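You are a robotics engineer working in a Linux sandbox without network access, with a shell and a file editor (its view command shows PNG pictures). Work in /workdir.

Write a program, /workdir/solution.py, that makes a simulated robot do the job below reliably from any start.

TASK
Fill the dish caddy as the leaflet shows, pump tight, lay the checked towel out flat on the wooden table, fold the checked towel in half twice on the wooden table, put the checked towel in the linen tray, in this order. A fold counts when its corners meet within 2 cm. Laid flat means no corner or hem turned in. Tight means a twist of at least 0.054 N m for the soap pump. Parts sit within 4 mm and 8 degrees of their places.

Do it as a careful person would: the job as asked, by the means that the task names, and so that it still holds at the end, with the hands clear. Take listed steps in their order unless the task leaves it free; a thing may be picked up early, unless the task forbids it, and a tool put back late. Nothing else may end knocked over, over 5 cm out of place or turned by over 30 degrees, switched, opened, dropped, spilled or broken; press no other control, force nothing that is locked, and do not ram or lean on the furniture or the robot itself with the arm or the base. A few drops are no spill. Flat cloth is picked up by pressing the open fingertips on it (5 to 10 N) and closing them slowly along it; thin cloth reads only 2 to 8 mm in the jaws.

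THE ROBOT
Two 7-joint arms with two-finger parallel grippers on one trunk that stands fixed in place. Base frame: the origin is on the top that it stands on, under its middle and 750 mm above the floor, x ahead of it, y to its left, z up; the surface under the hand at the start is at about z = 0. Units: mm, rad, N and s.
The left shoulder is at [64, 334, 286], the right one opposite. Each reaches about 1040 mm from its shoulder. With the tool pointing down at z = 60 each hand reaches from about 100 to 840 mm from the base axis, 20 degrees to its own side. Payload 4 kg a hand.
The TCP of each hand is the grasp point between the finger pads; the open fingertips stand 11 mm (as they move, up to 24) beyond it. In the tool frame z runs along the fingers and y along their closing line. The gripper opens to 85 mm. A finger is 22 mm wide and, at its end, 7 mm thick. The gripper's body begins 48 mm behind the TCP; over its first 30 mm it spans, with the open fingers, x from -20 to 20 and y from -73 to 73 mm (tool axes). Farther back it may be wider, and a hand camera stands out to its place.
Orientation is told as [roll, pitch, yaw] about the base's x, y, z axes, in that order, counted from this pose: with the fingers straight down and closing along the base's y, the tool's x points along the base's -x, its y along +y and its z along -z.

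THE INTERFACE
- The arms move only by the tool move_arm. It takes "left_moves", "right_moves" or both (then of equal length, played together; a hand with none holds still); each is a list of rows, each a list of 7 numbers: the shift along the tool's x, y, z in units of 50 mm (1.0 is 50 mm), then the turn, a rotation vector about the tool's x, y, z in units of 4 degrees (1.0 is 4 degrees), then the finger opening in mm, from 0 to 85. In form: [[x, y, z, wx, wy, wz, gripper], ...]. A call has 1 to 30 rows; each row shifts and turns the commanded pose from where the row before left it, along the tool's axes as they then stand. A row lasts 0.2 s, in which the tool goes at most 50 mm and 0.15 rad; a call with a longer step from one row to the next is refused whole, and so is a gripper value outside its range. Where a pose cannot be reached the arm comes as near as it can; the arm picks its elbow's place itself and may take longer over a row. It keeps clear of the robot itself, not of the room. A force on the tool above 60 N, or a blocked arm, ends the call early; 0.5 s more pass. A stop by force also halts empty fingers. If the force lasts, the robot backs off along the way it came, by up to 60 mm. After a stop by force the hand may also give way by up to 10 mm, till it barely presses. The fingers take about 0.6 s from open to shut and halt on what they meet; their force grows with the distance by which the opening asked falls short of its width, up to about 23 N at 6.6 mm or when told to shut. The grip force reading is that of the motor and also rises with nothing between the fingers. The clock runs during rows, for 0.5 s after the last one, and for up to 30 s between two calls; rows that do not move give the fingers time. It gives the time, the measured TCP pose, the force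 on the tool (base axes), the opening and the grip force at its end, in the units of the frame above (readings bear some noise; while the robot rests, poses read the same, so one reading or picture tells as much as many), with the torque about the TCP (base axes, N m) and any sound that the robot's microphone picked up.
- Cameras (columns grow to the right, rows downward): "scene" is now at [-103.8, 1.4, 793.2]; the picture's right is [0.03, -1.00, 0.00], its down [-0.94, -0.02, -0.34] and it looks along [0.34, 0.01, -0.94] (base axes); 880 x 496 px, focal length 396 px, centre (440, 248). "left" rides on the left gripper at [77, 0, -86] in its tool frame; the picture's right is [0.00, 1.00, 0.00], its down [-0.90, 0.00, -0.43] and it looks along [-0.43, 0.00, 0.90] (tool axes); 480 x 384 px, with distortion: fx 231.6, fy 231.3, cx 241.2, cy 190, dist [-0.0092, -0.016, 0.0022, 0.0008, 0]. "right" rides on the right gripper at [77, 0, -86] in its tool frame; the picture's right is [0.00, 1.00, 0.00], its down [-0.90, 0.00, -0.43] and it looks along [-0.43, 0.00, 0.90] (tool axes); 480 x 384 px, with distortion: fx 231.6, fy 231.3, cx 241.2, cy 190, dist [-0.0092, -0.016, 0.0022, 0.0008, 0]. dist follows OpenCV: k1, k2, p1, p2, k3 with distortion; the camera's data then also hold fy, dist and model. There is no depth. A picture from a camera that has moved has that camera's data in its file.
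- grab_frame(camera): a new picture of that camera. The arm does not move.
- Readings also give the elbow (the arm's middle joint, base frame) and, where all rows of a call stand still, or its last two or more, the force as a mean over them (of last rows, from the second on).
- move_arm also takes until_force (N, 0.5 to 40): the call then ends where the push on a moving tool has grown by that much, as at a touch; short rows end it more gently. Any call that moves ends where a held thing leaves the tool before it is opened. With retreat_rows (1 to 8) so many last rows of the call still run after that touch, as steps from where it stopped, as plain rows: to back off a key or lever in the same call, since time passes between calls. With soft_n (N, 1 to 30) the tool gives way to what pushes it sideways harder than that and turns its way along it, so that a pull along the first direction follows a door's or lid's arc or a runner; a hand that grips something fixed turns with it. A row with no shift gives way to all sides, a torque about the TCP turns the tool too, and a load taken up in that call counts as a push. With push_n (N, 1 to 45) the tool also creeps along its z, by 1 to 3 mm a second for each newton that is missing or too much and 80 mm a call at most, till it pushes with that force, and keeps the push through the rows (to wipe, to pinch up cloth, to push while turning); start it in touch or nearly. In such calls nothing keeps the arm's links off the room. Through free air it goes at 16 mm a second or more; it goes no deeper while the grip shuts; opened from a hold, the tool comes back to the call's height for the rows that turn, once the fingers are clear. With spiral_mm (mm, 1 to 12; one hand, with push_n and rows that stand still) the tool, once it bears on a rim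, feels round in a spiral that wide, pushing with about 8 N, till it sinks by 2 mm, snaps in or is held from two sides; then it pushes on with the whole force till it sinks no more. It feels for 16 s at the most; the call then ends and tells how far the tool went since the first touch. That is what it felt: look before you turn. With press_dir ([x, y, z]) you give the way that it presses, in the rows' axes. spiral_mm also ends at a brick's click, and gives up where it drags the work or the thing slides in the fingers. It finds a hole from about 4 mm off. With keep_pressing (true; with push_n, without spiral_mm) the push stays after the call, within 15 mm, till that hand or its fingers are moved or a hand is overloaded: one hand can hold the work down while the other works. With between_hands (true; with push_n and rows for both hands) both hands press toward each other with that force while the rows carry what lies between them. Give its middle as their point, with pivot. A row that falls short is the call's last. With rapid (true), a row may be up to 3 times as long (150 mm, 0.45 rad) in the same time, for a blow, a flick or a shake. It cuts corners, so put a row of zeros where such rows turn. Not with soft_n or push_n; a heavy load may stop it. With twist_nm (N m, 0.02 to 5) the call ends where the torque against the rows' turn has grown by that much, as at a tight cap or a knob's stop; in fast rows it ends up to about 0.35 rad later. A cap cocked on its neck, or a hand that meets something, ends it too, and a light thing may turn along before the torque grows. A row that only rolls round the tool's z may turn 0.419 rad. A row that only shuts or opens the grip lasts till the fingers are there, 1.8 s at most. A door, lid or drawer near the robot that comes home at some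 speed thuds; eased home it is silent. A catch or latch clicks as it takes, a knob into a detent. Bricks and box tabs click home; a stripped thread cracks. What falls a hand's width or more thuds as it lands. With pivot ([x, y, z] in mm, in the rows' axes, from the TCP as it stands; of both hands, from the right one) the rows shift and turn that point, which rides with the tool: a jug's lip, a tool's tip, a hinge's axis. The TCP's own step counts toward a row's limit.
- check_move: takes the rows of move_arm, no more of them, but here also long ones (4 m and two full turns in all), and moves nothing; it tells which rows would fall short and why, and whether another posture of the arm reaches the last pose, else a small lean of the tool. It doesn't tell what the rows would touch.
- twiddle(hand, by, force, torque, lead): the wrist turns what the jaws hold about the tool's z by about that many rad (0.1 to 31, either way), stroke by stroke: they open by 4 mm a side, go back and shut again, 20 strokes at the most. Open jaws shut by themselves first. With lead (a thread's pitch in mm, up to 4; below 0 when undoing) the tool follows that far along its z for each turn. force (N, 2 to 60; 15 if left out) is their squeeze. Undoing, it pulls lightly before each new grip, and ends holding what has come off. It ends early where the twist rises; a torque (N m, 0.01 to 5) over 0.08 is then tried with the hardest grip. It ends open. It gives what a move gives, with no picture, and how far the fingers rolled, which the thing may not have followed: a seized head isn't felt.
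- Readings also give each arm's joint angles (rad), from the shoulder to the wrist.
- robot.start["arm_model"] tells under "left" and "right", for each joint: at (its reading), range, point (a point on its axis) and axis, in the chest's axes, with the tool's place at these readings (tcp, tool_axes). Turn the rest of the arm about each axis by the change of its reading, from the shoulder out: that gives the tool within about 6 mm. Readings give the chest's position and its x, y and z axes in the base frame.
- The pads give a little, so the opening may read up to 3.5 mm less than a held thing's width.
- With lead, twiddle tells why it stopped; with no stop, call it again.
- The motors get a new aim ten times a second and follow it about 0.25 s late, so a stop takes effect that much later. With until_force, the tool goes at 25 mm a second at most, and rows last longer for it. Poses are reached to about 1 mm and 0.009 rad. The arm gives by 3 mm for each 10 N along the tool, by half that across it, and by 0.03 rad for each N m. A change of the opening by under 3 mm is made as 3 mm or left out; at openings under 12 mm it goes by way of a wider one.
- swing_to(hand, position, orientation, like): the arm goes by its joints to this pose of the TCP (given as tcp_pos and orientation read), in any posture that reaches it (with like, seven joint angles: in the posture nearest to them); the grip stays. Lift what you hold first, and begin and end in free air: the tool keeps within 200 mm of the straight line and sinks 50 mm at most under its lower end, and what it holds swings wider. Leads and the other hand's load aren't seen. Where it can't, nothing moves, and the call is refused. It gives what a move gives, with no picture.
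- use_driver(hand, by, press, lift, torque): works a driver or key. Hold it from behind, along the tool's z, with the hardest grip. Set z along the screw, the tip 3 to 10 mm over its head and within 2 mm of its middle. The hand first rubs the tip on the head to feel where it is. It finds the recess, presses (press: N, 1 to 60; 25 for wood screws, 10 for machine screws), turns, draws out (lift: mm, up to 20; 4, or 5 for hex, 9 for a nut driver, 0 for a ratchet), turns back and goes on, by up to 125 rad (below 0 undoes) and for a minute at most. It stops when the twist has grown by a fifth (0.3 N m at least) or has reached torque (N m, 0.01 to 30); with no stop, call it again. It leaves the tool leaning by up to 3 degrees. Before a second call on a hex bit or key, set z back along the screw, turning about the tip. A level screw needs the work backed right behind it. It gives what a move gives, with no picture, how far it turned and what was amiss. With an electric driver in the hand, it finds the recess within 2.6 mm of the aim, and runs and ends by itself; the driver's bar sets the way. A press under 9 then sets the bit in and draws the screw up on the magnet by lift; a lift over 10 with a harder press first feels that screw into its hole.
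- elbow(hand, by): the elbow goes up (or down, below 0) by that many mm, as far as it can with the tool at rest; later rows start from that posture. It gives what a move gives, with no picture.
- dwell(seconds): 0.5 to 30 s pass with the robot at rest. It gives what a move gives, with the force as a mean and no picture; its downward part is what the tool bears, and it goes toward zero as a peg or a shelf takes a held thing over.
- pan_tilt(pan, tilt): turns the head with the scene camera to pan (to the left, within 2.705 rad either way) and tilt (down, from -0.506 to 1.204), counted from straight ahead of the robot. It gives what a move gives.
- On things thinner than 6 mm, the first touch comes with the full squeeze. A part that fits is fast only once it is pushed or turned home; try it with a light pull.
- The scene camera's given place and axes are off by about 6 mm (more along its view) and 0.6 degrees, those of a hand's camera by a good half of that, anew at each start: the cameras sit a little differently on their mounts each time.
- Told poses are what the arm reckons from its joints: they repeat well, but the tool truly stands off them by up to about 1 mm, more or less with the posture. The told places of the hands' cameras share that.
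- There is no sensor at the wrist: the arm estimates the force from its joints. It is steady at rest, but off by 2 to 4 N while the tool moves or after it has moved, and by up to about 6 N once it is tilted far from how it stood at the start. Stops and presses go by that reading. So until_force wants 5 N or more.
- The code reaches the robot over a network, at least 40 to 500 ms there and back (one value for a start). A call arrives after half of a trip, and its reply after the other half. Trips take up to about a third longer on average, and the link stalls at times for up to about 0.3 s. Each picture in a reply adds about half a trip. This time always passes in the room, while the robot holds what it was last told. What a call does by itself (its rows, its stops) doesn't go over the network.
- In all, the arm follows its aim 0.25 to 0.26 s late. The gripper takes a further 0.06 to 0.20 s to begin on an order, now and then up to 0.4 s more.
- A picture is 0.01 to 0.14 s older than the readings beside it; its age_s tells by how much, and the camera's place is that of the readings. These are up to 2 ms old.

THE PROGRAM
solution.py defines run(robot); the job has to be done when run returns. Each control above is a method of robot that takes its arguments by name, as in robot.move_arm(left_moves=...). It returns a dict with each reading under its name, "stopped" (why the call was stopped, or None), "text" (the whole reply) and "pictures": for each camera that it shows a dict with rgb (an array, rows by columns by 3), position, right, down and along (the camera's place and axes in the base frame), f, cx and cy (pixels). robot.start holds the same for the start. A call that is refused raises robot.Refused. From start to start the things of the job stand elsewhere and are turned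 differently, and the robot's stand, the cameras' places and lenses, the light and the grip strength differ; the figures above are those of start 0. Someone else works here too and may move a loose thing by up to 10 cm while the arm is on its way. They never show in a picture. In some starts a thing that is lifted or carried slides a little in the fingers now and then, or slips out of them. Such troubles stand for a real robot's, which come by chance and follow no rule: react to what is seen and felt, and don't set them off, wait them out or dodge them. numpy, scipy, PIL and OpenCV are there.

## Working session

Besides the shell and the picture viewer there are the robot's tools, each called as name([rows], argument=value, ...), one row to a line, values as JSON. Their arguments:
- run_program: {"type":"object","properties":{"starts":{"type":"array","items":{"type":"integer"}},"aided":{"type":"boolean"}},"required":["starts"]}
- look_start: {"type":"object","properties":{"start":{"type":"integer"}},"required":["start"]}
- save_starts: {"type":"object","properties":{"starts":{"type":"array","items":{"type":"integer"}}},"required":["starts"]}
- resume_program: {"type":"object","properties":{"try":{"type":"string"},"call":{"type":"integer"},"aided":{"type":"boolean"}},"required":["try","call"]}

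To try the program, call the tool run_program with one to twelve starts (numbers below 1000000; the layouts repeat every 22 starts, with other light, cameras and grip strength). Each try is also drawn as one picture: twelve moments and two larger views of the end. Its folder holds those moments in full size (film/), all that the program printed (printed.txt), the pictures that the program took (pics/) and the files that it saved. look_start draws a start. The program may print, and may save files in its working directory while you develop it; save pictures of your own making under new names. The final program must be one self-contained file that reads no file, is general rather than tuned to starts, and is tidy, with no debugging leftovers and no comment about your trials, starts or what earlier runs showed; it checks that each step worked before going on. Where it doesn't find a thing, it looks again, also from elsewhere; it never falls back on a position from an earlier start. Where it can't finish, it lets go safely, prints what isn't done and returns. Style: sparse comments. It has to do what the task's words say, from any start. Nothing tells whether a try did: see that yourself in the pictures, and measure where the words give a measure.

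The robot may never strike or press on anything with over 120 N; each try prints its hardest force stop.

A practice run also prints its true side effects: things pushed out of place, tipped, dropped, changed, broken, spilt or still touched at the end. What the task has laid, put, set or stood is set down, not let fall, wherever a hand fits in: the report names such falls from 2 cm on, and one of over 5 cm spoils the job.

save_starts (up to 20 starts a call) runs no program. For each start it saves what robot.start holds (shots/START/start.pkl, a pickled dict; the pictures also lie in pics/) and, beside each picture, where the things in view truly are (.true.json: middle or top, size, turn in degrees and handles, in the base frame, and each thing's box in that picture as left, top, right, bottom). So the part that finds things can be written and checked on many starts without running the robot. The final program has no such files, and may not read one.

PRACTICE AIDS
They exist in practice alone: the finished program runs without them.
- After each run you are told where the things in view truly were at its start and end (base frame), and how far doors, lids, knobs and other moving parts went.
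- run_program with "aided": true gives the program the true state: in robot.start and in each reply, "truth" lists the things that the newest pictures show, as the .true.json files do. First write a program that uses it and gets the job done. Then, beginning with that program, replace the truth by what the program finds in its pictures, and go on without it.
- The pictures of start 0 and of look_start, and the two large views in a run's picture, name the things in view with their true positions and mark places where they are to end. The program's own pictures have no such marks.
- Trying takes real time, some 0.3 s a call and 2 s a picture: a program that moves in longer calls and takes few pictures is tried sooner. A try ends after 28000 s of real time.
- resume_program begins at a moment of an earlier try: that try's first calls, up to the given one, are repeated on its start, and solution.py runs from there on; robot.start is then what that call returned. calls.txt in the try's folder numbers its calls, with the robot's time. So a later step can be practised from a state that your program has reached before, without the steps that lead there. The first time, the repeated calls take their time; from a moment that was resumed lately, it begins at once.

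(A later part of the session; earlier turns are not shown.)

```bash
cd /workdir; cat dev/core.py
```

```text
import collections
import contextlib
import functools
import itertools
import math

import cv2
import numpy as np
from scipy import ndimage, spatial
from scipy.spatial.transform import Rotation

UP = np.array([0.0, 0.0, 1.0])
POINTING_DOWN = np.diag([-1.0, 1.0, -1.0])
HANDS = ("left", "right")
OPEN = 85.0
WRIST = 309.0
LENS = np.array([77.0, 0.0, -86.0])


class Failed(Exception):
    """A step did not work."""


class Slipped(Failed):
    """A held thing left the fingers."""


class Moved(Failed):
    """A thing no longer lies as it was seen."""


# ---------------------------------------------------------------- geometry

def vec(*a):
    return np.array(a, float)


def norm(v):
    return float(np.linalg.norm(v))


def unit(v):
    return np.asarray(v, float) / max(norm(v), 1e-9)


def rot(v):
    return Rotation.from_rotvec(np.asarray(v, float)).as_matrix()


def rotvec(R):
    return Rotation.from_matrix(R).as_rotvec()


def rz(a):
    c, s = math.cos(a), math.sin(a)
    return np.array([[c, -s, 0], [s, c, 0], [0, 0, 1.0]])


def heading(v):
    return math.atan2(v[1], v[0])


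def flat(a):
    return vec(math.cos(a), math.sin(a), 0)


def wrap(a, period=2 * math.pi):
    return (a + period / 2) % period - period / 2


def at_height(p, z):
    return vec(p[0], p[1], z)


def level_grid(low, high, res, z):
    x, y = np.meshgrid(np.arange(low[0], high[0], res), np.arange(low[1], high[1], res), indexing="ij")
    return np.stack([x, y, np.full(x.shape, float(z))], -1)


def disc(radius):
    n = 2 * int(round(radius)) + 1
    return cv2.getStructuringElement(cv2.MORPH_ELLIPSE, (n, n))


def down(yaw=0.0, lean=0.0):
    """Tool axes: fingers down, their tips leaning by `lean` toward the heading `yaw`."""
    return rz(yaw) @ rot([0, -lean, 0]) @ POINTING_DOWN


def spin_between(A, B):
    rel = B @ A.T
    return math.atan2(rel[1, 0] - rel[0, 1], rel[0, 0] + rel[1, 1])


def blend(start, goal, fractions, laps=0):
    """Poses on the straight line, with `laps` more turns about the vertical, and the angle turned."""
    (p0, R0), (p1, R1) = start, goal
    spin = spin_between(R0, R1)
    rest = rotvec(rz(-spin) @ R1 @ R0.T)
    spin += laps * 2 * math.pi
    return [(p0 + (p1 - p0) * t, rz(spin * t) @ rot(rest * t) @ R0) for t in fractions], abs(spin) + norm(rest)


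def eased(n):
    t = np.arange(1, n + 1) / n
    return t * t * (3 - 2 * t)


# ---------------------------------------------------------------- the robot

def tip_length(width):
    """How far the fingertips stand beyond the TCP."""
    return 24 - 13 * ((width - 10) / 75) ** 2


def hand_blocks(width):
    """Convex pieces of fingers and palm in the tool frame, as (z, y from, y to, half x) sections."""
    e, g = tip_length(width), width / 2
    finger = [[(e, g, g + 7, 11), (e - 18, g, g + 13, 11), (e - 38, g, g + 15, 11)],
              [(e - 36, g + 1, g + 17, 14), (e - 50, g + 1, g + 23, 17), (e - 62, g + 1, g + 31, 18)],
              [(e - 52, g, g + 20, 19), (-80, 8, 48 + g * 0.6, 19), (-100, 8, 48 + g * 0.4, 19)]]
    blocks = [[(x, s * y, z) for z, a, b, half in part for y in (a, b) for x in (-half, half)]
              for part in finger for s in (-1, 1)]
    blocks.append([(x, y, z) for z, half in ((-48, 20), (-100, 36)) for y in (-32, 32) for x in (-half, half)])
    return [np.array(b, float) for b in blocks]


class Arm:
    """Kinematics of one arm."""

    def __init__(self, model, chest):
        self.zero = np.array(model["at"])
        self.limit = np.array(model["range"])
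        self.point = np.array(model["point"]) + chest
        self.axis = np.array([unit(a) for a in model["axis"]])
        self.tcp = np.array(model["tcp"]) + chest
        self.axes = np.array(model["tool_axes"]).T

    def forward(self, q):
        turns = Rotation.from_rotvec(self.axis * (q - self.zero)[:, None]).as_matrix()
        R, t, points, axes = np.eye(3), np.zeros(3), [], []
        for p, a, T in zip(self.point, self.axis, turns):
            points.append(R @ p + t)
            axes.append(R @ a)
            t = R @ (p - T @ p) + t
            R = R @ T
        return R @ self.tcp + t, R @ self.axes, np.array(points), np.array(axes)

    def follow(self, q, p, R, steps=8):
        """The joint angles nearest to q that reach the pose, and the miss in mm."""
        miss = 1e9
        for _ in range(steps):
            tp, tR, points, axes = self.forward(q)
            err = np.r_[p - tp, 300 * rotvec(R @ tR.T)]
            miss = norm(err)
            if miss < 0.5:
                break
            J = np.vstack([np.cross(axes, tp - points).T, 300 * axes.T])
            step = J.T @ np.linalg.solve(J @ J.T + 100 * np.eye(6), err)
            q = q + step * min(1, 0.5 / max(norm(step), 1e-9))
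        return q, miss

    def margin(self, q):
        return float(np.min(np.minimum(q - self.limit[:, 0], self.limit[:, 1] - q)))

    def solve(self, p, R):
        """The elbow-up posture for a pose and its margin to the joints' ends (below 0: out of reach)."""
        out = heading(p - WRIST * R[:, 2] - self.point[0])
        q = vec(out * np.sign(self.axis[0, 2]), 0.4, 0, 1.6, 0, 1.15, 0)
        _, tR, _, axes = self.forward(q)
        q[6] = spin_between(tR, R) * np.sign(axes[6, 2])
        q, miss = self.follow(q, p, R, 25)
        q = wrap(q)
        return q, min(self.margin(q), q[3] - 0.3) if miss < 2 else -1.0


class View:
    """A picture with its camera."""

    def __init__(self, picture):
        self.tool = None
        self.rgb = np.ascontiguousarray(picture["rgb"])
        self.h, self.w = self.rgb.shape[:2]
        self.pos = np.array(picture["position"], float)
        u, _, vt = np.linalg.svd(np.array([picture[k] for k in ("right", "down", "along")], float).T)
        self.R = u @ vt
        self.f = vec(picture["f"], picture.get("fy", picture["f"]))
        self.c = vec(picture["cx"], picture["cy"]) - 0.5
        self.dist = np.array(picture.get("dist", np.zeros(5)), float)
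        self.told = self.pos, self.R
        self.free = np.ones((self.h, self.w), np.uint8)

    def mount(self, offset):
        """Corrects the camera's place by a shift (mm) and a turn (mrad) in its own axes."""
        pos, R = self.told
        self.pos, self.R = pos + R @ offset[:3], R @ rot(offset[3:] / 1000)

    def mask_hand(self, p, R, width):
        self.tool = p, R
        for block in hand_blocks(width):
            hull = cv2.convexHull(np.clip(self.project(p + block @ R.T), -2000, 2000).astype(np.int32))
            cv2.fillConvexPoly(self.free, hull, 0)
        self.free = cv2.erode(self.free, disc(10))

    def sees(self, P):
        uv = self.project(P)
        u, v = np.rint(uv[..., 0]).astype(int), np.rint(uv[..., 1]).astype(int)
        inside = (u >= 2) & (u < self.w - 2) & (v >= 2) & (v < self.h - 2) & ((P - self.pos) @ self.R[:, 2] > 20)
        return inside & (self.free[np.clip(v, 0, self.h - 1), np.clip(u, 0, self.w - 1)] > 0)

    def distort(self, n):
        k1, k2, p1, p2, k3 = self.dist
        x, y = n[..., 0], n[..., 1]
        r2 = np.minimum(x * x + y * y, 2.2)
        k = 1 + r2 * (k1 + r2 * (k2 + r2 * k3))
        return np.stack([x * k + 2 * p1 * x * y + p2 * (r2 + 2 * x * x),
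                         y * k + 2 * p2 * x * y + p1 * (r2 + 2 * y * y)], -1)

    def project(self, P):
        c = (np.asarray(P, float) - self.pos) @ self.R
        return self.distort(c[..., :2] / np.maximum(c[..., 2:], 1.0)) * self.f + self.c

    def rays(self, uv):
        goal = (np.asarray(uv, float) - self.c) / self.f
        n = goal.copy()
        for _ in range(6):
            n += goal - self.distort(n)
        d = np.concatenate([n, np.ones(n.shape[:-1] + (1,))], -1) @ self.R.T
        return d / np.linalg.norm(d, axis=-1, keepdims=True)

    def on_plane(self, uv, z=0.0):
        d = self.rays(uv)
        return self.pos + d * (z - self.pos[2]) / np.minimum(d[..., 2:], -1e-3)


class Rig:
    """Moves the hands along poses and takes pictures."""

    def __init__(self, robot):
        self.robot = robot
        self.now = robot.start
        chest = np.array(robot.start["chest position"])
        self.arm = {h: Arm(robot.start["arm_model"][h], chest) for h in HANDS}
        self.grip = {h: OPEN if self.width(h) > 20 else 0.0 for h in HANDS}
        self.offset = {camera: np.zeros(6) for camera in HANDS + ("scene",)}

    def pos(self, hand):
        return np.array(self.now[hand + "_tcp_pos"], float)

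    def axes(self, hand):
        return Rotation.from_euler("xyz", self.now[hand + "_orientation"]).as_matrix() @ POINTING_DOWN

    def pose(self, hand):
        return self.pos(hand), self.axes(hand)

    def joints(self, hand):
        return np.array(self.now[hand + "_joint angles"], float)

    def width(self, hand):
        return self.now[hand + "_width"]

    def force(self, hand):
        return np.array(self.now[hand + "_wrist_force"], float)

    def call(self, name, **args):
        try:
            self.now = getattr(self.robot, name)(**args)
        except self.robot.Refused as why:
            raise Failed(f"{name} was refused: {why}")
        stopped = self.now["stopped"]
        if stopped and "left the tool" in stopped:
            raise Slipped(stopped)
        return stopped

    def look(self, camera):
        view = View(self.robot.grab_frame(camera=camera)["pictures"][camera])
        view.mount(self.offset[camera])
        if camera in HANDS:
            view.mask_hand(*self.pose(camera), self.width(camera))
        return view

    def trace(self, paths, grips=None, **options):
        """Sends each hand through its list of poses, one row each. Returns why it stopped, if it did."""
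        rows = {}
        for hand, poses in paths.items():
            p0, R0 = self.pose(hand)
            rows[hand] = []
            for i, (p, R) in enumerate(poses):
                grip = self.grip[hand] if grips is None else grips[i]
                row = *(R0.T @ (p - p0) / 50), *(rotvec(R0.T @ R) / math.radians(4)), grip
                rows[hand].append([float(x) for x in row])
                p0, R0 = p, R
            self.grip[hand] = rows[hand][-1][-1]
        for i in range(0, max(map(len, rows.values())), 30):
            stopped = self.call("move_arm", **{h + "_moves": r[i:i + 30] for h, r in rows.items()}, **options)
            if stopped:
                return stopped
        return None

    def route(self, hand, goal):
        """Which way round the wrist should turn: (margin to the joints' ends, laps, angle)."""
        arm, start, options = self.arm[hand], self.pose(hand), []
        for laps in (0, 1, -1):
            angle = blend(start, goal, [], laps)[1]
            if laps and (angle > 7.5 or options[0][0] >= 0):
                continue
            n = math.ceil(max(angle / 0.4, norm(goal[0] - start[0]) / 70, 1))
            q, worst = self.joints(hand), 0.0
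            for p, R in blend(start, goal, np.arange(1, n + 1) / n, laps)[0]:
                q, miss = arm.follow(q, p, R)
                worst = min(worst, arm.margin(q), 0 if miss < 3 else -1)
            options.append((worst, laps, angle))
        return max(options, key=lambda o: o[0] - 0.01 * o[2])

    def move(self, goals, step=45, ease=False, **options):
        """Straight lines to a pose for one hand or both. A stop that was not asked for is a failure."""
        if not goals:
            return None
        routes = {h: self.route(h, goal) for h, goal in goals.items()}
        rows = max(max(norm(goals[h][0] - self.pos(h)) / step, r[2] / 0.14) for h, r in routes.items())
        n = max(1, math.ceil(rows * (1.5 if ease else 1)))
        fractions = eased(n) if ease else np.arange(1, n + 1) / n
        stopped = self.trace({h: blend(self.pose(h), goal, fractions, routes[h][1])[0]
                              for h, goal in goals.items()}, **options)
        if options:
            return stopped
        if stopped:
            raise Failed(stopped)
        for hand, (p, R) in goals.items():
            if norm(self.pos(hand) - p) > 12 or norm(rotvec(self.axes(hand).T @ R)) > 0.12:
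                raise Failed(f"the {hand} hand fell short of its goal")
        return None

    def shift(self, hands, by, **options):
        return self.move({h: (self.pos(h) + by, self.axes(h)) for h in hands}, **options)

    def set_grip(self, hands, width):
        self.trace({h: [self.pose(h)] for h in hands}, [width])

    def raise_elbow(self, hand):
        best = self.arm[hand].forward(self.arm[hand].solve(*self.pose(hand))[0])[2][3]
        elbow = np.array(self.now[hand + "_elbow"])
        if norm(elbow - best) > 110 and best[2] > elbow[2] + 10:
            self.call("elbow", hand=hand, by=float(best[2] - elbow[2]))

    def fly(self, goals, height):
        """Up to a safe height, across, and down to the goals."""
        self.move({h: (at_height(self.pos(h), height), self.axes(h)) for h in goals if self.pos(h)[2] < height - 5})
        across = {h: (at_height(p, max(p[2], height)), R) for h, (p, R) in goals.items()}
        for hand, (p, R) in across.items():
            self.raise_elbow(hand)
            if self.route(hand, (p, R))[0] < -0.08:
                self.swing(hand, p, R)
        self.move(across)
        for hand in goals:
            self.raise_elbow(hand)
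        if any(p[2] < height for p, _ in goals.values()):
            self.move(goals)

    def swing(self, hand, p, R):
        """Changes the arm's posture by its joints, well above the table."""
        high = 330
        if self.pos(hand)[2] < high - 5:
            self.move({hand: (at_height(self.pos(hand), high), self.axes(hand))})
        p = at_height(p, max(p[2], high))
        self.call("swing_to", hand=hand, position=p.tolist(), like=self.arm[hand].solve(p, R)[0].tolist(),
                  orientation=Rotation.from_matrix(R @ POINTING_DOWN).as_euler("xyz").tolist())
```

```bash
cd /workdir; cat dev/towel.py
```

```text
# ---------------------------------------------------------------- the tray

TRAY = Shape([(np.vstack([lathe((18, 0), (18, 28), middle=c, sides=24) for c in frame((274, 194), (0, 0, 0))]), "plain")],
             spacing=8, cores=[np.array([vec(146, 106, 0) * flat(a) / np.abs(flat(a)).max() + 24 * UP
                                         for a in turns(360, 10)])])
RIM = vec(0, -113, 32)
LEVEL = (15, 15, 0.01, 0.01, 0.01, 80)


def reaching(arm, p, yaw, free=0.0):
    """Tool axes for a point: fingers down, leaning no more than it takes, toward yaw + free if that will do."""
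    out = heading(p - arm.point[0])
    leans = sorted(np.arange(-0.7, 1.3, 0.05), key=abs)
    for way, lean in [(yaw + free, a) for a in leans if abs(a) < 0.42] + [(out, a) for a in leans]:
        q, margin = arm.solve(p, down(way, lean) @ rz(way - out - math.pi))
        if margin > 0.06 and q[3] > 0.55:
            return down(way, lean) @ rz(way - yaw)
    raise Failed("a place is out of reach")


class Tray:
    """Finds the linen tray and slides it by its rim with the left hand."""

    def __init__(self, rig):
        self.rig, self.home, self.seen = rig, None, None

    def find(self):
        """Returns the scene picture that shows the tray."""
        rig = self.rig
        for y in (None, -60, 300):
            if y:
                rig.fly({"left": (vec(520, y, 330), reaching(rig.arm["left"], vec(520, y, 330), -2.5))}, 250)
            view = rig.look("scene")
            guesses = Evidence([view], (60, -350), (620, 560), TRAY.tones, 5, 32).guesses(
                TRAY, [(np.eye(3), turns(180, 4) - math.pi / 2, [0])], 3)
            self.seen = max((refine(guess, [view], spread=LEVEL) for guess in guesses), key=lambda t: t.score)
            if self.seen.score > SURE:
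                return view
        raise Failed("the linen tray was not found")

    def true_scene_camera(self):
        """Measures the tray with the right hand's camera, and corrects the scene camera's mount by it."""
        rig, view, views = self.rig, self.find(), []
        for yaw, slant in ((1.5, 0.3), (2.1, 0.4)):
            rig.fly({"right": eye(self.seen.p, yaw, 370, slant)}, 200)
            views.append(rig.look("right"))
        true = settle(self.seen.nudged, LEVEL, views, reaches=(16, 12, 8, 6, 4, 3, 2, 1.5))

        def place(x):
            rig.offset["scene"] = x
            view.mount(x)
            return true

        if true.score < SURE or settle(place, (6, 6, 8, 10, 10, 10), [view], reaches=(12, 9, 6, 4, 3, 2, 1.5)).score < SURE:
            rig.offset["scene"] = np.zeros(6)
            raise Failed("the linen tray is not where it was")

    def stands_at(self, goal):
        return norm(self.seen.p - goal.p) < 14 and norm(rotvec(self.seen.R.T @ goal.R)) < 0.1

    def from_rim(self, point):
        return abs(np.max(np.abs(self.seen.own(point)[:2]) - (153, 113)))

    def is_hindered(self, cloth, goal):
        """Whether the towel lies on the tray or in its way."""
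        way = blend((self.seen.p, self.seen.R), (goal.p, goal.R), np.linspace(0, 1, 6))[0]
        return room(cloth.edge + 10 * UP, [Thing(TRAY, *pose) for pose in way]) < -5

    def slide(self, goal):
        rig, hand = self.rig, "left"
        start, end = ((t.world(RIM), down(heading(-t.R[:, 0]))) for t in (self.seen, goal))
        rig.grip[hand] = 28.0
        rig.fly({hand: (start[0] + 45 * UP, start[1])}, 130)
        try:
            if rig.move({hand: start}, step=12, until_force=10):
                raise Failed("the fingers met something on the way to the tray's rim")
            rig.trace({hand: [start] * 5}, [20, 12, 0, 0, 0])
            if not 2 < rig.width(hand) < 7:
                raise Failed("the tray's rim is not between the fingers")
            self.home = self.home or self.seen
            rig.move({hand: (end[0] + 2 * UP, end[1])}, step=20, ease=True)
        finally:
            let_go(rig, [hand], 24)


# ---------------------------------------------------------------- holding cloth

SIDE = {"left": 1, "right": -1}
ABREAST = math.pi / 2
TIPS = 24.0
INSET, SWEEP = 24.0, 30.0
ROUNDS = 40
FLANK, OVERHANG = 7.0, {1: 18.0, 2: 28.0}
PATH = (-150, 150), (-60, 128), (-12, 80), (20, 40), (34, 24)
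SHIFT = 0
FIRST_FOLD = [(-45, -155, 270, 90), (70, -180, 270, 90), (70, -180, 175, 90), (-80, -180, 180, 90), (-160, -150, 195, 60),
              (-200, -75, 200, 30), (-200, 5, 200, 0), (-200, 55, 175, 0), (-200, 160, 32, 0), (-200, 185, 11, 0)]
EXCESS = (16, 16), (15, 10), (15, 19)
Spot = collections.namedtuple("Spot", "point yaw inward", defaults=[np.zeros(3)])


def fingertips(arm, tip, yaw, free=0.0):
    """The pose that puts the shut fingertips at a point."""
    R = reaching(arm, tip + TIPS * UP, yaw, free)
    return tip - TIPS * R[:, 2], R


def wrist_room(arm, stops):
    """How far the wrist stays from the end of its turn through these (point, yaw)."""
    angles = np.array([yaw - heading(p - arm.point[0]) for p, yaw in stops])
    angles += angles[0] % (2 * math.pi) - angles[0]
    return min(angles.min(), 2 * math.pi - angles.max(), 0.45)


class Hold:
    """One hand or both that take the towel by their spots and carry it as one."""

    def __init__(self, rig, spots, ahead=()):
        self.rig, self.spots, self.free = rig, spots, 0.0
        self.bearing = heading(spots["left"].point - spots["right"].point) if len(spots) == 2 else 0.0
        self.measure([spot.point for spot in spots.values()])

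        def merit(twist):
            facing = sum(math.cos(twist[hand]) * SIDE[hand] > 0.5 for hand in spots)
            room = [wrist_room(rig.arm[hand], [(self.place(hand, centre, bearing), twist[hand] + bearing)
                                               for centre, bearing in [(self.centre, self.bearing), *ahead]])
                    for hand in spots]
            return sum(room) - 0.1 * facing - 10 * (facing == 2 and self.half < 135)

        self.twist = max(({hand: spots[hand].yaw - self.bearing + flip for hand, flip in zip(spots, flips)}
                          for flips in itertools.product((0, math.pi), repeat=len(spots))), key=merit)

    def measure(self, points=None):
        points = points or [self.rig.pos(hand) + TIPS * self.rig.axes(hand)[:, 2] for hand in self.spots]
        self.centre, self.half = np.mean(points, axis=0), norm((points[0] - points[-1])[:2]) / 2

    def place(self, hand, centre, bearing):
        return centre + SIDE[hand] * self.half * flat(bearing)

    def poses(self, centre, bearing):
        return {hand: fingertips(self.rig.arm[hand], self.place(hand, centre, bearing), self.twist[hand] + bearing,
                                 self.free) for hand in self.spots}

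    def over_spots(self, z):
        return {hand: fingertips(self.rig.arm[hand], at_height(spot.point, z), self.twist[hand] + self.bearing)
                for hand, spot in self.spots.items()}

    def stroke(self, widths, shifts, push):
        """Shuts or opens the fingers on the table; at a hem the hand goes along, so that the inner finger rests."""
        rig = self.rig
        rig.trace({hand: [(rig.pos(hand) + spot.inward * shift, rig.axes(hand)) for shift in shifts]
                   for hand, spot in self.spots.items()}, widths, push_n=push)

    def press(self, opening, push, z=6):
        self.rig.move(self.over_spots(z), step=25)
        self.stroke([opening] * 6, [0] * 6, push)

    def pinch(self, opening, push):
        """Presses the open fingertips on the cloth and closes them along it."""
        rig = self.rig
        self.press(opening, push)
        widths = [*np.linspace(opening, 0, round(opening / 7.5) + 1)[1:], 0, 0, 0, 0]
        self.stroke(widths, [0.45 * (opening - width) for width in [opening, opening, *widths[:-2]]], push)
        self.measure()
        self.carry([at_height(self.centre, 28)], step=12)
        if not all(1 < rig.width(hand) < 16 for hand in self.spots):
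            note('  MISS', [rig.width(h) for h in self.spots])
            self.carry([at_height(self.centre, 8)], step=12)
            let_go(rig, self.spots)
            raise Failed("the pinch missed the cloth")

    def slide(self, centre, bearing, push):
        """Presses on the cloth and takes it along over the table."""
        rig, turn = self.rig, bearing - self.bearing
        n = math.ceil((norm((centre - self.centre)[:2]) + abs(turn) * self.half) / 5)
        rig.trace({hand: [(rig.pos(hand) + at_height(self.place(hand, self.centre + t * (centre - self.centre),
                                                                self.bearing + t * turn) - spot.point, 0),
                           rz(t * turn) @ rig.axes(hand)) for t in np.arange(1, n + 1) / n]
                   for hand, spot in self.spots.items()}, push_n=push)

    def scoop(self, flank):
        """Takes all layers of an edge that stands out over the table: the outer fingers lift it from below."""
        rig, flanks = self.rig, dict.fromkeys(self.spots, flank)

        def pose(hand, out, z, tilt, width=OPEN):
            R = rot([0, tilt, 0]) @ down(self.twist[hand] + self.bearing)
            pad = vec(flanks[hand] + out, self.spots[hand].point[1], z)
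            return pad - width / 2 * vec(math.cos(tilt), 0, -math.sin(tilt)) - tip_length(width) * R[:, 2], R

        def go(*place, step):
            rig.move({hand: pose(hand, *place) for hand in self.spots}, step=step)

        go(40, 45, 0.3, step=30)
        go(28, -28, 0.4, step=20)
        go(10, -30, 0.6, step=8)
        for hand in self.spots:
            if not rig.move({hand: pose(hand, -12, -30, 0.6)}, step=2, until_force=5):
                raise Failed("the table's edge was not felt")
            flanks[hand] += (rig.pos(hand) - pose(hand, 0, -30, 0.6)[0])[0]
        note('flanks', flanks)
        go(3, -30, 0.6, step=5)
        go(3, 4, 0.45, step=5)
        widths = [*np.linspace(OPEN, 0, 12)[1:], 0, 0, 0]
        rig.trace({hand: [pose(hand, 3, 4, 0.45, w) for w in [OPEN, *widths[:-1]]] for hand in self.spots}, widths)
        for tilt in (0.15, 0.6):
            # The loop of a crease can prop the jaws open; gripped at another slant, it lies down.
            propped = [hand for hand in self.spots if rig.width(hand) > 8]
            if propped:
                note('propped', [rig.width(h) for h in HANDS])
                rig.trace({hand: [pose(hand, 3, 6, slant, 0) for slant in [0.45, *np.linspace(0.45, tilt, 4), *[tilt] * 4,
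                                                                           *np.linspace(tilt, 0.45, 4)]]
                           for hand in propped}, [18] * 6 + [0] * 7)
        note('scooped', [rig.width(h) for h in HANDS])
        self.measure()
        self.half -= 1.5
        self.free = math.pi / 2
        self.carry([self.centre + (-20, 0, 40)], step=10)
        if not all(1 < rig.width(hand) < 9 for hand in self.spots):
            self.carry([at_height(self.centre, 14)], step=12)
            let_go(rig, self.spots)
            raise Failed("the fingers missed the cloth")

    def carry(self, points, bearing=None, step=35):
        """Takes the middle between the fingertips through these points. A turn is made on the way to the first."""
        rig, bearing = self.rig, self.bearing if bearing is None else bearing
        paths = {hand: [rig.pose(hand)] for hand in self.spots}
        for centre in points:
            goals, turn = self.poses(centre, bearing), bearing - self.bearing
            angle = max(blend(paths[hand][-1], goal, [])[1] for hand, goal in goals.items())
            n = math.ceil(max((norm(centre - self.centre) + abs(turn) * self.half) / step, angle / 0.09, 1))
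            for hand, goal in goals.items():
                fractions = np.arange(1, n + 1) / n
                for t, (p, R) in zip(fractions, blend(paths[hand][-1], goal, fractions)[0]):
                    bulge = flat(self.bearing + t * turn) - (1 - t) * flat(self.bearing) - t * flat(bearing)
                    paths[hand].append((p + SIDE[hand] * self.half * bulge, R))
            self.centre, self.bearing = centre, bearing
        stopped = rig.trace({hand: path[1:] for hand, path in paths.items()})
        if stopped or any(norm(rig.pos(hand) - path[-1][0]) > 15 for hand, path in paths.items()):
            raise Failed(stopped or "a hand fell short of its goal")

    def stretch(self):
        """Moves the hands apart till the cloth between them is taut."""
        self.half = DIAGONAL / 2 - 20
        self.rig.move(self.poses(self.centre, self.bearing), step=4, until_force=6)
        self.measure()
        self.half -= 5

    def wipe_off(self, way):
        """Lets go while moving on, so that the edge which stands in the fingers falls forward."""
        rig = self.rig
        with contextlib.suppress(Slipped):
            rig.trace({hand: [(rig.pos(hand) + shift * way, rig.axes(hand)) for shift in (0, 0, 5, 10, 15, 20, 30, 40, 50)]
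                       for hand in self.spots}, [13, 20, 30, 40, 40, 40, 40, 40, 40])
        let_go(rig, self.spots)

    def smooth_out(self):
        """Lets go while pressing, so that the outer fingers stroke the pinched corners flat."""
        self.stroke([0] * 4, [0] * 4, 8)
        with contextlib.suppress(Slipped):
            self.stroke([*np.linspace(13, 56, 7), 56, 56], -np.linspace(0, SWEEP, 9), 8)
        let_go(self.rig, self.spots, 56)


def let_go(rig, hands, opening=40):
    with contextlib.suppress(Slipped):
        if any(rig.grip[hand] < opening for hand in hands):
            rig.trace({hand: [rig.pose(hand)] * 4 for hand in hands}, [15, opening, opening, opening])
    rig.grip.update({hand: opening for hand in hands})
    lift_off(rig, hands)


def lift_off(rig, hands):
    with contextlib.suppress(Slipped):
        rig.shift([hand for hand in hands if rig.pos(hand)[2] < 200], 70 * UP, step=25)


# ---------------------------------------------------------------- the towel's steps

class Towel:
    """Lays the towel out, folds it twice and puts it in the tray."""

    def __init__(self, rig, middle):
        self.rig, self.middle, self.tray = rig, middle, Tray(rig)
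        self.aside = Thing(TRAY, (385, middle + 415, 0))
        self.brink = self.last = self.folds = None
        self.touches = self.hangs = self.misses = 0
        self.random = np.random.default_rng(0)

    def park(self, hands=HANDS):
        self.rig.fly({hand: (vec(370, self.middle + SIDE[hand] * 460, 290), down(-SIDE[hand] * 1.57))
                      for hand in hands}, 150)

    def see(self, view=None):
        return Cloth(view or self.rig.look("scene"), (100, self.middle - 390), (self.brink + 60, self.middle + 400))

    def find_brink(self):
        """Where the table ends, far from the robot."""
        self.park()
        plan = Plan(self.rig.look("scene"), (450, self.middle - 250), (700, self.middle + 250), 2, 0)
        fall = np.diff(cv2.GaussianBlur(plan.rgb, (0, 0), 1).mean(2), axis=0)
        self.brink = float(plan.points[np.argmin(np.median(fall, axis=1)), 0, 0]) - 6
< truncated lines 304-331 >
...]
        self.folds, self.hangs = None, 0
        rig.fly({hand: fingertips(arm, vec(400, rig.pos(hand)[1], 330), -side * 2.2)}, 280)
        start, end = (side * 260, -side * 210) if self.tray.stands_at(self.aside) else (-200, -220)
        rig.move({hand: fingertips(arm, vec(450, self.middle + start, 545), -side * 2.2)}, ease=True)
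        rig.move({hand: fingertips(arm, vec(380, self.middle + end, 21), -side * 2.2)}, step=40)
        self.last = rig.pos(hand)
        let_go(rig, [hand])

    def draw_out(self, cloth):
        """A first or fresh start: hangs the towel from a corner or a tip."""
        ways = [flat(a) for a in self.random.uniform(0, 2 * math.pi, 10)]
        away = cloth.centre if self.last is None else self.last
        tips = sorted(map(cloth.extremity, ways), key=lambda c: -norm(c.point - away))
        for tip in cloth.corners * (self.misses < 2) + tips + [Corner(cloth.centre, way) for way in ways]:
            point = tip.point + 28 * tip.inward
            for hand in HANDS[::1 if point[1] > 0 else -1]:
                if self.can_pinch(hand, point):
                    self.take(cloth, {hand: Spot(point, heading(tip.inward))}, opening=42)
                    return self.trail(hand)
        raise Failed("the towel is out of reach")

    def by_ends(self, a, b):
        """How to go on with a hem or a diagonal, and the spots to hold it by."""
        whole, pair = a.hems and b.hems and norm(a.point - b.point) > LENGTH - 65, []
        for end, other in ((a, b), (b, a)):
            way = unit(other.point - end.point)
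            if end.hems:
                along, across = sorted(end.hems, key=lambda hem: -hem @ way)
                pair.append(Spot(end.point + INSET * along + 13 * across, heading(along) + math.pi / 2, along) if whole else
                            Spot(end.point + 20 * along + 30 * across, heading(along)))
            else:
                way = unit(end.inward + way)
                pair.append(Spot(end.point + 28 * way, heading(way)))
        deeper = [spot._replace(point=spot.point + 35 * flat(spot.yaw)) for spot in pair]
        if whole:
            return self.lay_out, self.by_hands(pair)
        return self.spread, next(filter(None, map(self.by_hands, itertools.product(*zip(pair, deeper)))), None)

    def lanes(self, y):
        return [(vec(x, y, 0), ABREAST) for x in (self.brink, 250)]

    def draw_in(self, hold, x):
        """Hangs the cloth beyond the table's edge and draws it back over the edge, so that it trails flat."""
        y, out = hold.centre[1], self.brink + 50
        hold.carry([vec(out, y, hold.centre[2]), vec(out, y, 66), vec(out - 110, y, 31), vec(x, y, 21)], step=25)

    def spread(self, cloth, spots):
        """Opens the towel further, from any two places."""
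        hold = self.take(cloth, spots, self.lanes(self.middle - 20))
        hold.half -= 5
        hold.carry([at_height(hold.centre, 180)], step=45)
        hold.carry([vec(450, self.middle - 20, 310)], ABREAST)
        hold.stretch()
        self.draw_in(hold, self.brink - 240)
        while hold.centre[0] > 215:
            over = self.see().edge[:, 0].max() - (self.brink - 22)
            if over < 4:
                break
            hold.carry([hold.centre - (min(over + 5, 40), 0, 0)], step=20)
        hold.carry([at_height(hold.centre, 9)])
        let_go(self.rig, HANDS)

    def lay_out(self, cloth, spots):
        """Hangs the towel from both corners of a long hem and lays it down, that hem leading as it did."""
        hold = self.take(cloth, spots, self.lanes(self.middle), opening=36)
        way = np.sign((hold.centre - cloth.centre) @ flat(hold.bearing - ABREAST))
        drop, half = BREADTH - 15, LENGTH / 2 - INSET - 16
        end = self.brink - 22 - BREADTH / 2 + way * (BREADTH / 2 - 13)
        hold.carry([at_height(hold.centre, 150)], step=45)
        hold.half = max(half, hold.half)
        hold.carry([vec(380, self.middle, drop + 30)], ABREAST)
        if way > 0:
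            path = (-drop - 35, drop + 30), (-drop - 35, drop), (-drop, drop - 12), (-30, 28), (0, 7)
        else:
            path = (drop + 80, drop + 30), (drop + 80, 120), (170, 105), (30, 28), (0, 7)
        hold.carry([vec(end + x, self.middle, z) for x, z in path], step=22)
        hold.smooth_out()

    def smooth(self, cloth, hem, opposite):
        """Presses on both corners of a hem and draws them to where the opposite hem wants them."""
        hem = sorted(hem, key=lambda p: -p[1])
        along = unit(opposite[0] - opposite[1]) * np.sign((opposite[0] - opposite[1])[1])
        out = np.cross(along, UP) * np.sign(np.cross(along, UP) @ (hem[0] - opposite[0]))
        middle = np.mean(opposite, 0) + (BREADTH + 3) * out
        pulls = {hand: sum(way * max(way @ (middle - p) + more, 0)
                           for way, more in ((out, 0), (SIDE[hand] * along, LENGTH / 2 + 4)))
                 for hand, p in zip(HANDS, hem)}
        spots = {hand: Spot(p - 9 * SIDE[hand] * along - 11 * out, heading(along), pulls[hand])
                 for hand, p in zip(HANDS, hem)}
        note('pulls', *pulls.values())
        hold = self.hover(cloth, spots, (), 14)
        hold.press(14, 7)
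        hold.stroke([14] * 10, np.linspace(0.1, 1, 10), 7)
        lift_off(self.rig, HANDS)

    def skim(self, cloth, corner):
        """One hand holds the cloth down while the other skims outward over a corner, which turns back a flap."""
        rig, way = self.rig, unit(np.sign(corner - cloth.centre) * (1, 1, 0))
        hand, other = HANDS[::1 if way[1] > 0 else -1]
        yaw = heading(way) + math.pi / 2
        hold = self.hover(cloth, {hand: Spot(corner - 75 * way, yaw), other: Spot(corner - 290 * way, yaw)}, (), 14)
        rig.move(hold.over_spots(9), step=25)
        rig.trace({other: [rig.pose(other)] * 6}, push_n=8, keep_pressing=True)
        for reach in (-75, -30, 15):
            p, R = fingertips(rig.arm[hand], at_height(corner + reach * way, 3.5), hold.twist[hand] + hold.bearing)
            rig.move({hand: (p + UP * (11 * abs(R[2, 0]) + 14 * abs(R[2, 1])), R)}, step=10)
        lift_off(rig, HANDS)

    def open_up(self, cloth):
        """One move toward a towel that lies flat."""
        ring, options = cloth.rectangle(SIZES[0], (45, 65), (18, 18), 25), []
        if ring is not None:
            tips, blunt = cloth.reaches(ring)
            near, far = sorted(([0, 1], [2, 3]), key=lambda hem: ring[hem, 0].sum())
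            unrolled = sides(ring).min() > BREADTH - 22
            worse, better = sorted((near, far), key=lambda hem: norm(tips[hem[0]] - tips[hem[1]]))
            flaws = [i for i in (far + near if unrolled else far) if blunt[i]]
            note('tips', tips[:, :2].round().tolist(), blunt, sides(tips) - np.tile(SIZES[0], 2))
            if self.touches < 3 and (flaws or unrolled):
                self.touches += 1
                if flaws and (self.touches != 2 or not unrolled):
                    return self.skim(cloth, ring[flaws[self.touches // 2 % len(flaws)]])
                return self.smooth(cloth, tips[worse], tips[better])
            if any(blunt[near]) and unrolled and self.hangs % 2:
                # A flap that skimming leaves lies underneath: spreading by the far hem turns the towel over.
                options = [(self.spread, self.by_ends(*(Corner(p, cloth.centre - p) for p in ring[far]))[1])]
        self.touches, self.hangs = 0, self.hangs + 1
        hull = cloth.edge[spatial.ConvexHull(cloth.edge[:, :2]).vertices]
        a, b = max(itertools.combinations(hull, 2), key=lambda pair: norm(pair[0] - pair[1]))
        pairs = cloth.long_hems() + [(cloth.tip_at(a), cloth.tip_at(b))] * int(norm(a - b) > 400)
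        options = [option for option in options + [self.by_ends(*pair) for pair in pairs] if option[1]]
        if not options or self.hangs > (6 if cloth.area < 0.7 * LENGTH * BREADTH else 11):
            return self.draw_out(cloth)
        go_on, spots = options[self.misses // 2 % len(options)]
        return go_on(cloth, spots)

    def fold_once(self, cloth, ring):
        """Lifts the cloth by the middle of its long hems, so that its halves hang together, and lays it down.

        The ends are drawn in over the table's edge first: a curled corner would else land turned under.
        """
        tips, along = cloth.reaches(ring)[0], unit(ring[0] - ring[1])
        near, far = sorted((ring[hem].mean(0) + along * (along @ (tips - ring)[hem].mean(0)) + (0, SHIFT, 0)
                            for hem in ([0, 1], [2, 3])), key=lambda p: p[0])
        way, origin = unit(far - near), vec(self.brink, self.middle, 0)
        spots = {"left": Spot(far - 20 * way, heading(way)), "right": Spot(near + 20 * way, heading(way))}
        hold = self.take(cloth, spots, [(origin + place, math.radians(bearing)) for *place, bearing in FIRST_FOLD])
        self.folds = 1
        hold.half += 1
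        hold.carry([at_height(hold.centre, 270)], step=25)
        for bearing, stops in itertools.groupby(FIRST_FOLD, key=lambda stop: stop[3]):
            hold.carry([origin + stop[:3] for stop in stops], math.radians(bearing), step=18)
        let_go(self.rig, HANDS)

    def far_side(self, ring, pick=max):
        """The ends, left one first, of the side that is to be taken at the table's edge."""
        pairs = (ring[1:3], ring[[3, 0]]) if self.folds == 1 else (ring[:2], ring[2:])
        return sorted(pick(pairs, key=lambda side: side[0][0] + side[1][0]), key=lambda p: -p[1])

    def overhangs(self, ends):
        return all(abs(p[0] - self.brink - FLANK - OVERHANG[self.folds]) < 5 for p in ends) and abs(ends[0][1] + ends[1][1]) < 30

    def push_out(self, cloth, ends):
        """Slides the folded cloth till one side stands out over the table's edge."""
        along = unit(ends[0] - ends[1])
        spots = {hand: Spot(p - 70 * np.cross(along, UP) - 38 * SIDE[hand] * along, heading(along) - ABREAST)
                 for hand, p in zip(HANDS, ends)}
        goal = vec(self.brink + FLANK + OVERHANG[self.folds] - 70, 0, 0)
        hold = self.hover(cloth, spots, [(goal, ABREAST)], 14)
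        hold.press(14, 8, 4 + 5 * self.folds)
        hold.slide(goal, ABREAST, 8)
        lift_off(self.rig, HANDS)

    def take_side(self, cloth, ends, ahead=()):
        spots = {hand: Spot(vec(self.brink, p[1] - 19 * SIDE[hand], 0), ABREAST) for hand, p in zip(HANDS, ends)}
        hold = self.hover(cloth, spots, ahead, OPEN)
        hold.scoop(self.brink + FLANK)
        return hold

    def fold_again(self, cloth, ring):
        """Turns the side that stands out over onto the opposite one."""
        ends, goals = self.far_side(ring), self.far_side(ring, min)
        hold = self.take_side(cloth, ends, [(np.mean(goals, 0), ABREAST)])
        self.folds = 2
        flap = np.mean(ends, 0)[0] - self.brink - FLANK + 27
        way, bearing = unit(np.mean(goals, 0) - np.mean(ends, 0)), heading(goals[0] - goals[1])
        end = at_height(np.mean(goals, 0), 0) - flap * way
        hold.carry([end - 150 * way + 135 * UP], bearing, step=15)
        hold.carry([end - back * way + z * UP for back, z in ((120, 125), (15, 32), (0, 18))], step=15)
        hold.wipe_off(way)

    def stow(self, cloth, ends, tray):
        """Takes the folded towel by its crease and draws it in over the tray's rim, which keeps its layers even."""
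        bearing = heading(-tray.R[:, 0]) % (2 * math.pi)
        hold = self.take_side(cloth, ends, [(tray.p, bearing)])
        hold.carry([vec(self.brink - 80, 0, 196)], step=20)
        hold.carry([tray.world(vec(0, PATH[0][0], 196))], bearing, step=20)
        hold.carry([tray.world(vec(0, y, z)) for y, z in PATH], step=15)
        let_go(self.rig, HANDS, 26)

    def recover(self, why):
        """Gets both hands free; a towel that one hand still holds is laid down first."""
        rig = self.rig
        print(f"towel: {why}")
        holding = [hand for hand in HANDS if rig.grip[hand] == 0 and rig.width(hand) > 1 and
                   (rig.pos(hand)[2] > 75 or rig.pos(hand)[0] > self.brink - 150)]
        free = [hand for hand in HANDS if hand not in holding[:1]]
        with contextlib.suppress(Failed):
            let_go(rig, free)
            self.park(free)
            for hand in holding[:1]:
                self.trail(hand)
        with contextlib.suppress(Failed):
            if any(rig.grip[hand] == 0 for hand in HANDS):
                let_go(rig, HANDS)

    def outline(self, cloth):
        """The ring of corners if the towel lies flat, or as the last fold should have left it."""
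        if self.folds:
            ring = cloth.rectangle(SIZES[self.folds], (22, 13), EXCESS[self.folds])
            loose = [] if ring is None else sorted(ring, key=lambda p: p[1] if self.folds == 1 else p[0])[:2]
            note('loose flaws', [p for p in loose if not cloth.corner_near(p, 13)], cloth.reaches(ring)[1] if loose else '')
            if ring is not None and all(cloth.corner_near(p, 13) for p in loose):
                return ring
        ring, self.folds = cloth.rectangle(SIZES[0], (25, 18), EXCESS[0], 12), None
        if ring is not None:
            tips, blunt = cloth.reaches(ring)
            slack = np.tile(SIZES[0], 2) - sides(tips)
            note('slack', slack, blunt)
            if not blunt.any() and slack.max() < 11 + 2 * self.touches:
                self.folds = 0
        return ring

    def advance(self):
        """Looks how things lie and does the step that is next. Returns whether all is done."""
        tray = self.tray
        self.park()
        cloth = self.see(tray.find())
        if self.folds == 2 and cloth.lies_folded_in(tray.seen):
            if tray.stands_at(tray.home):
                return True
            return tray.slide(tray.home)
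        ring = self.outline(cloth)
        ends = self.far_side(ring) if self.folds else None
        ready = self.folds and self.overhangs(ends)
        place = Thing(TRAY, (370, ends[0][1] + 135, 0)) if ready and self.folds == 2 else self.aside
        if not tray.stands_at(place):
            return self.draw_out(cloth) if tray.is_hindered(cloth, place) else tray.slide(place)
        if self.folds is None:
            return self.open_up(cloth)
        if self.folds == 0:
            return self.fold_once(cloth, ring)
        if not ready:
            return self.push_out(cloth, ends)
        return self.fold_again(cloth, ring) if self.folds == 1 else self.stow(cloth, ends, tray.seen)

    def put_away(self):
        self.rig.call("pan_tilt", pan=0, tilt=1.1)
        for _ in range(ROUNDS):
            try:
                if self.brink is None:
                    self.park()
                    self.tray.true_scene_camera()
                    self.find_brink()
                if self.advance():
                    return
            except Failed as why:
                self.recover(why)
        raise Failed("the towel could not be put away")
```

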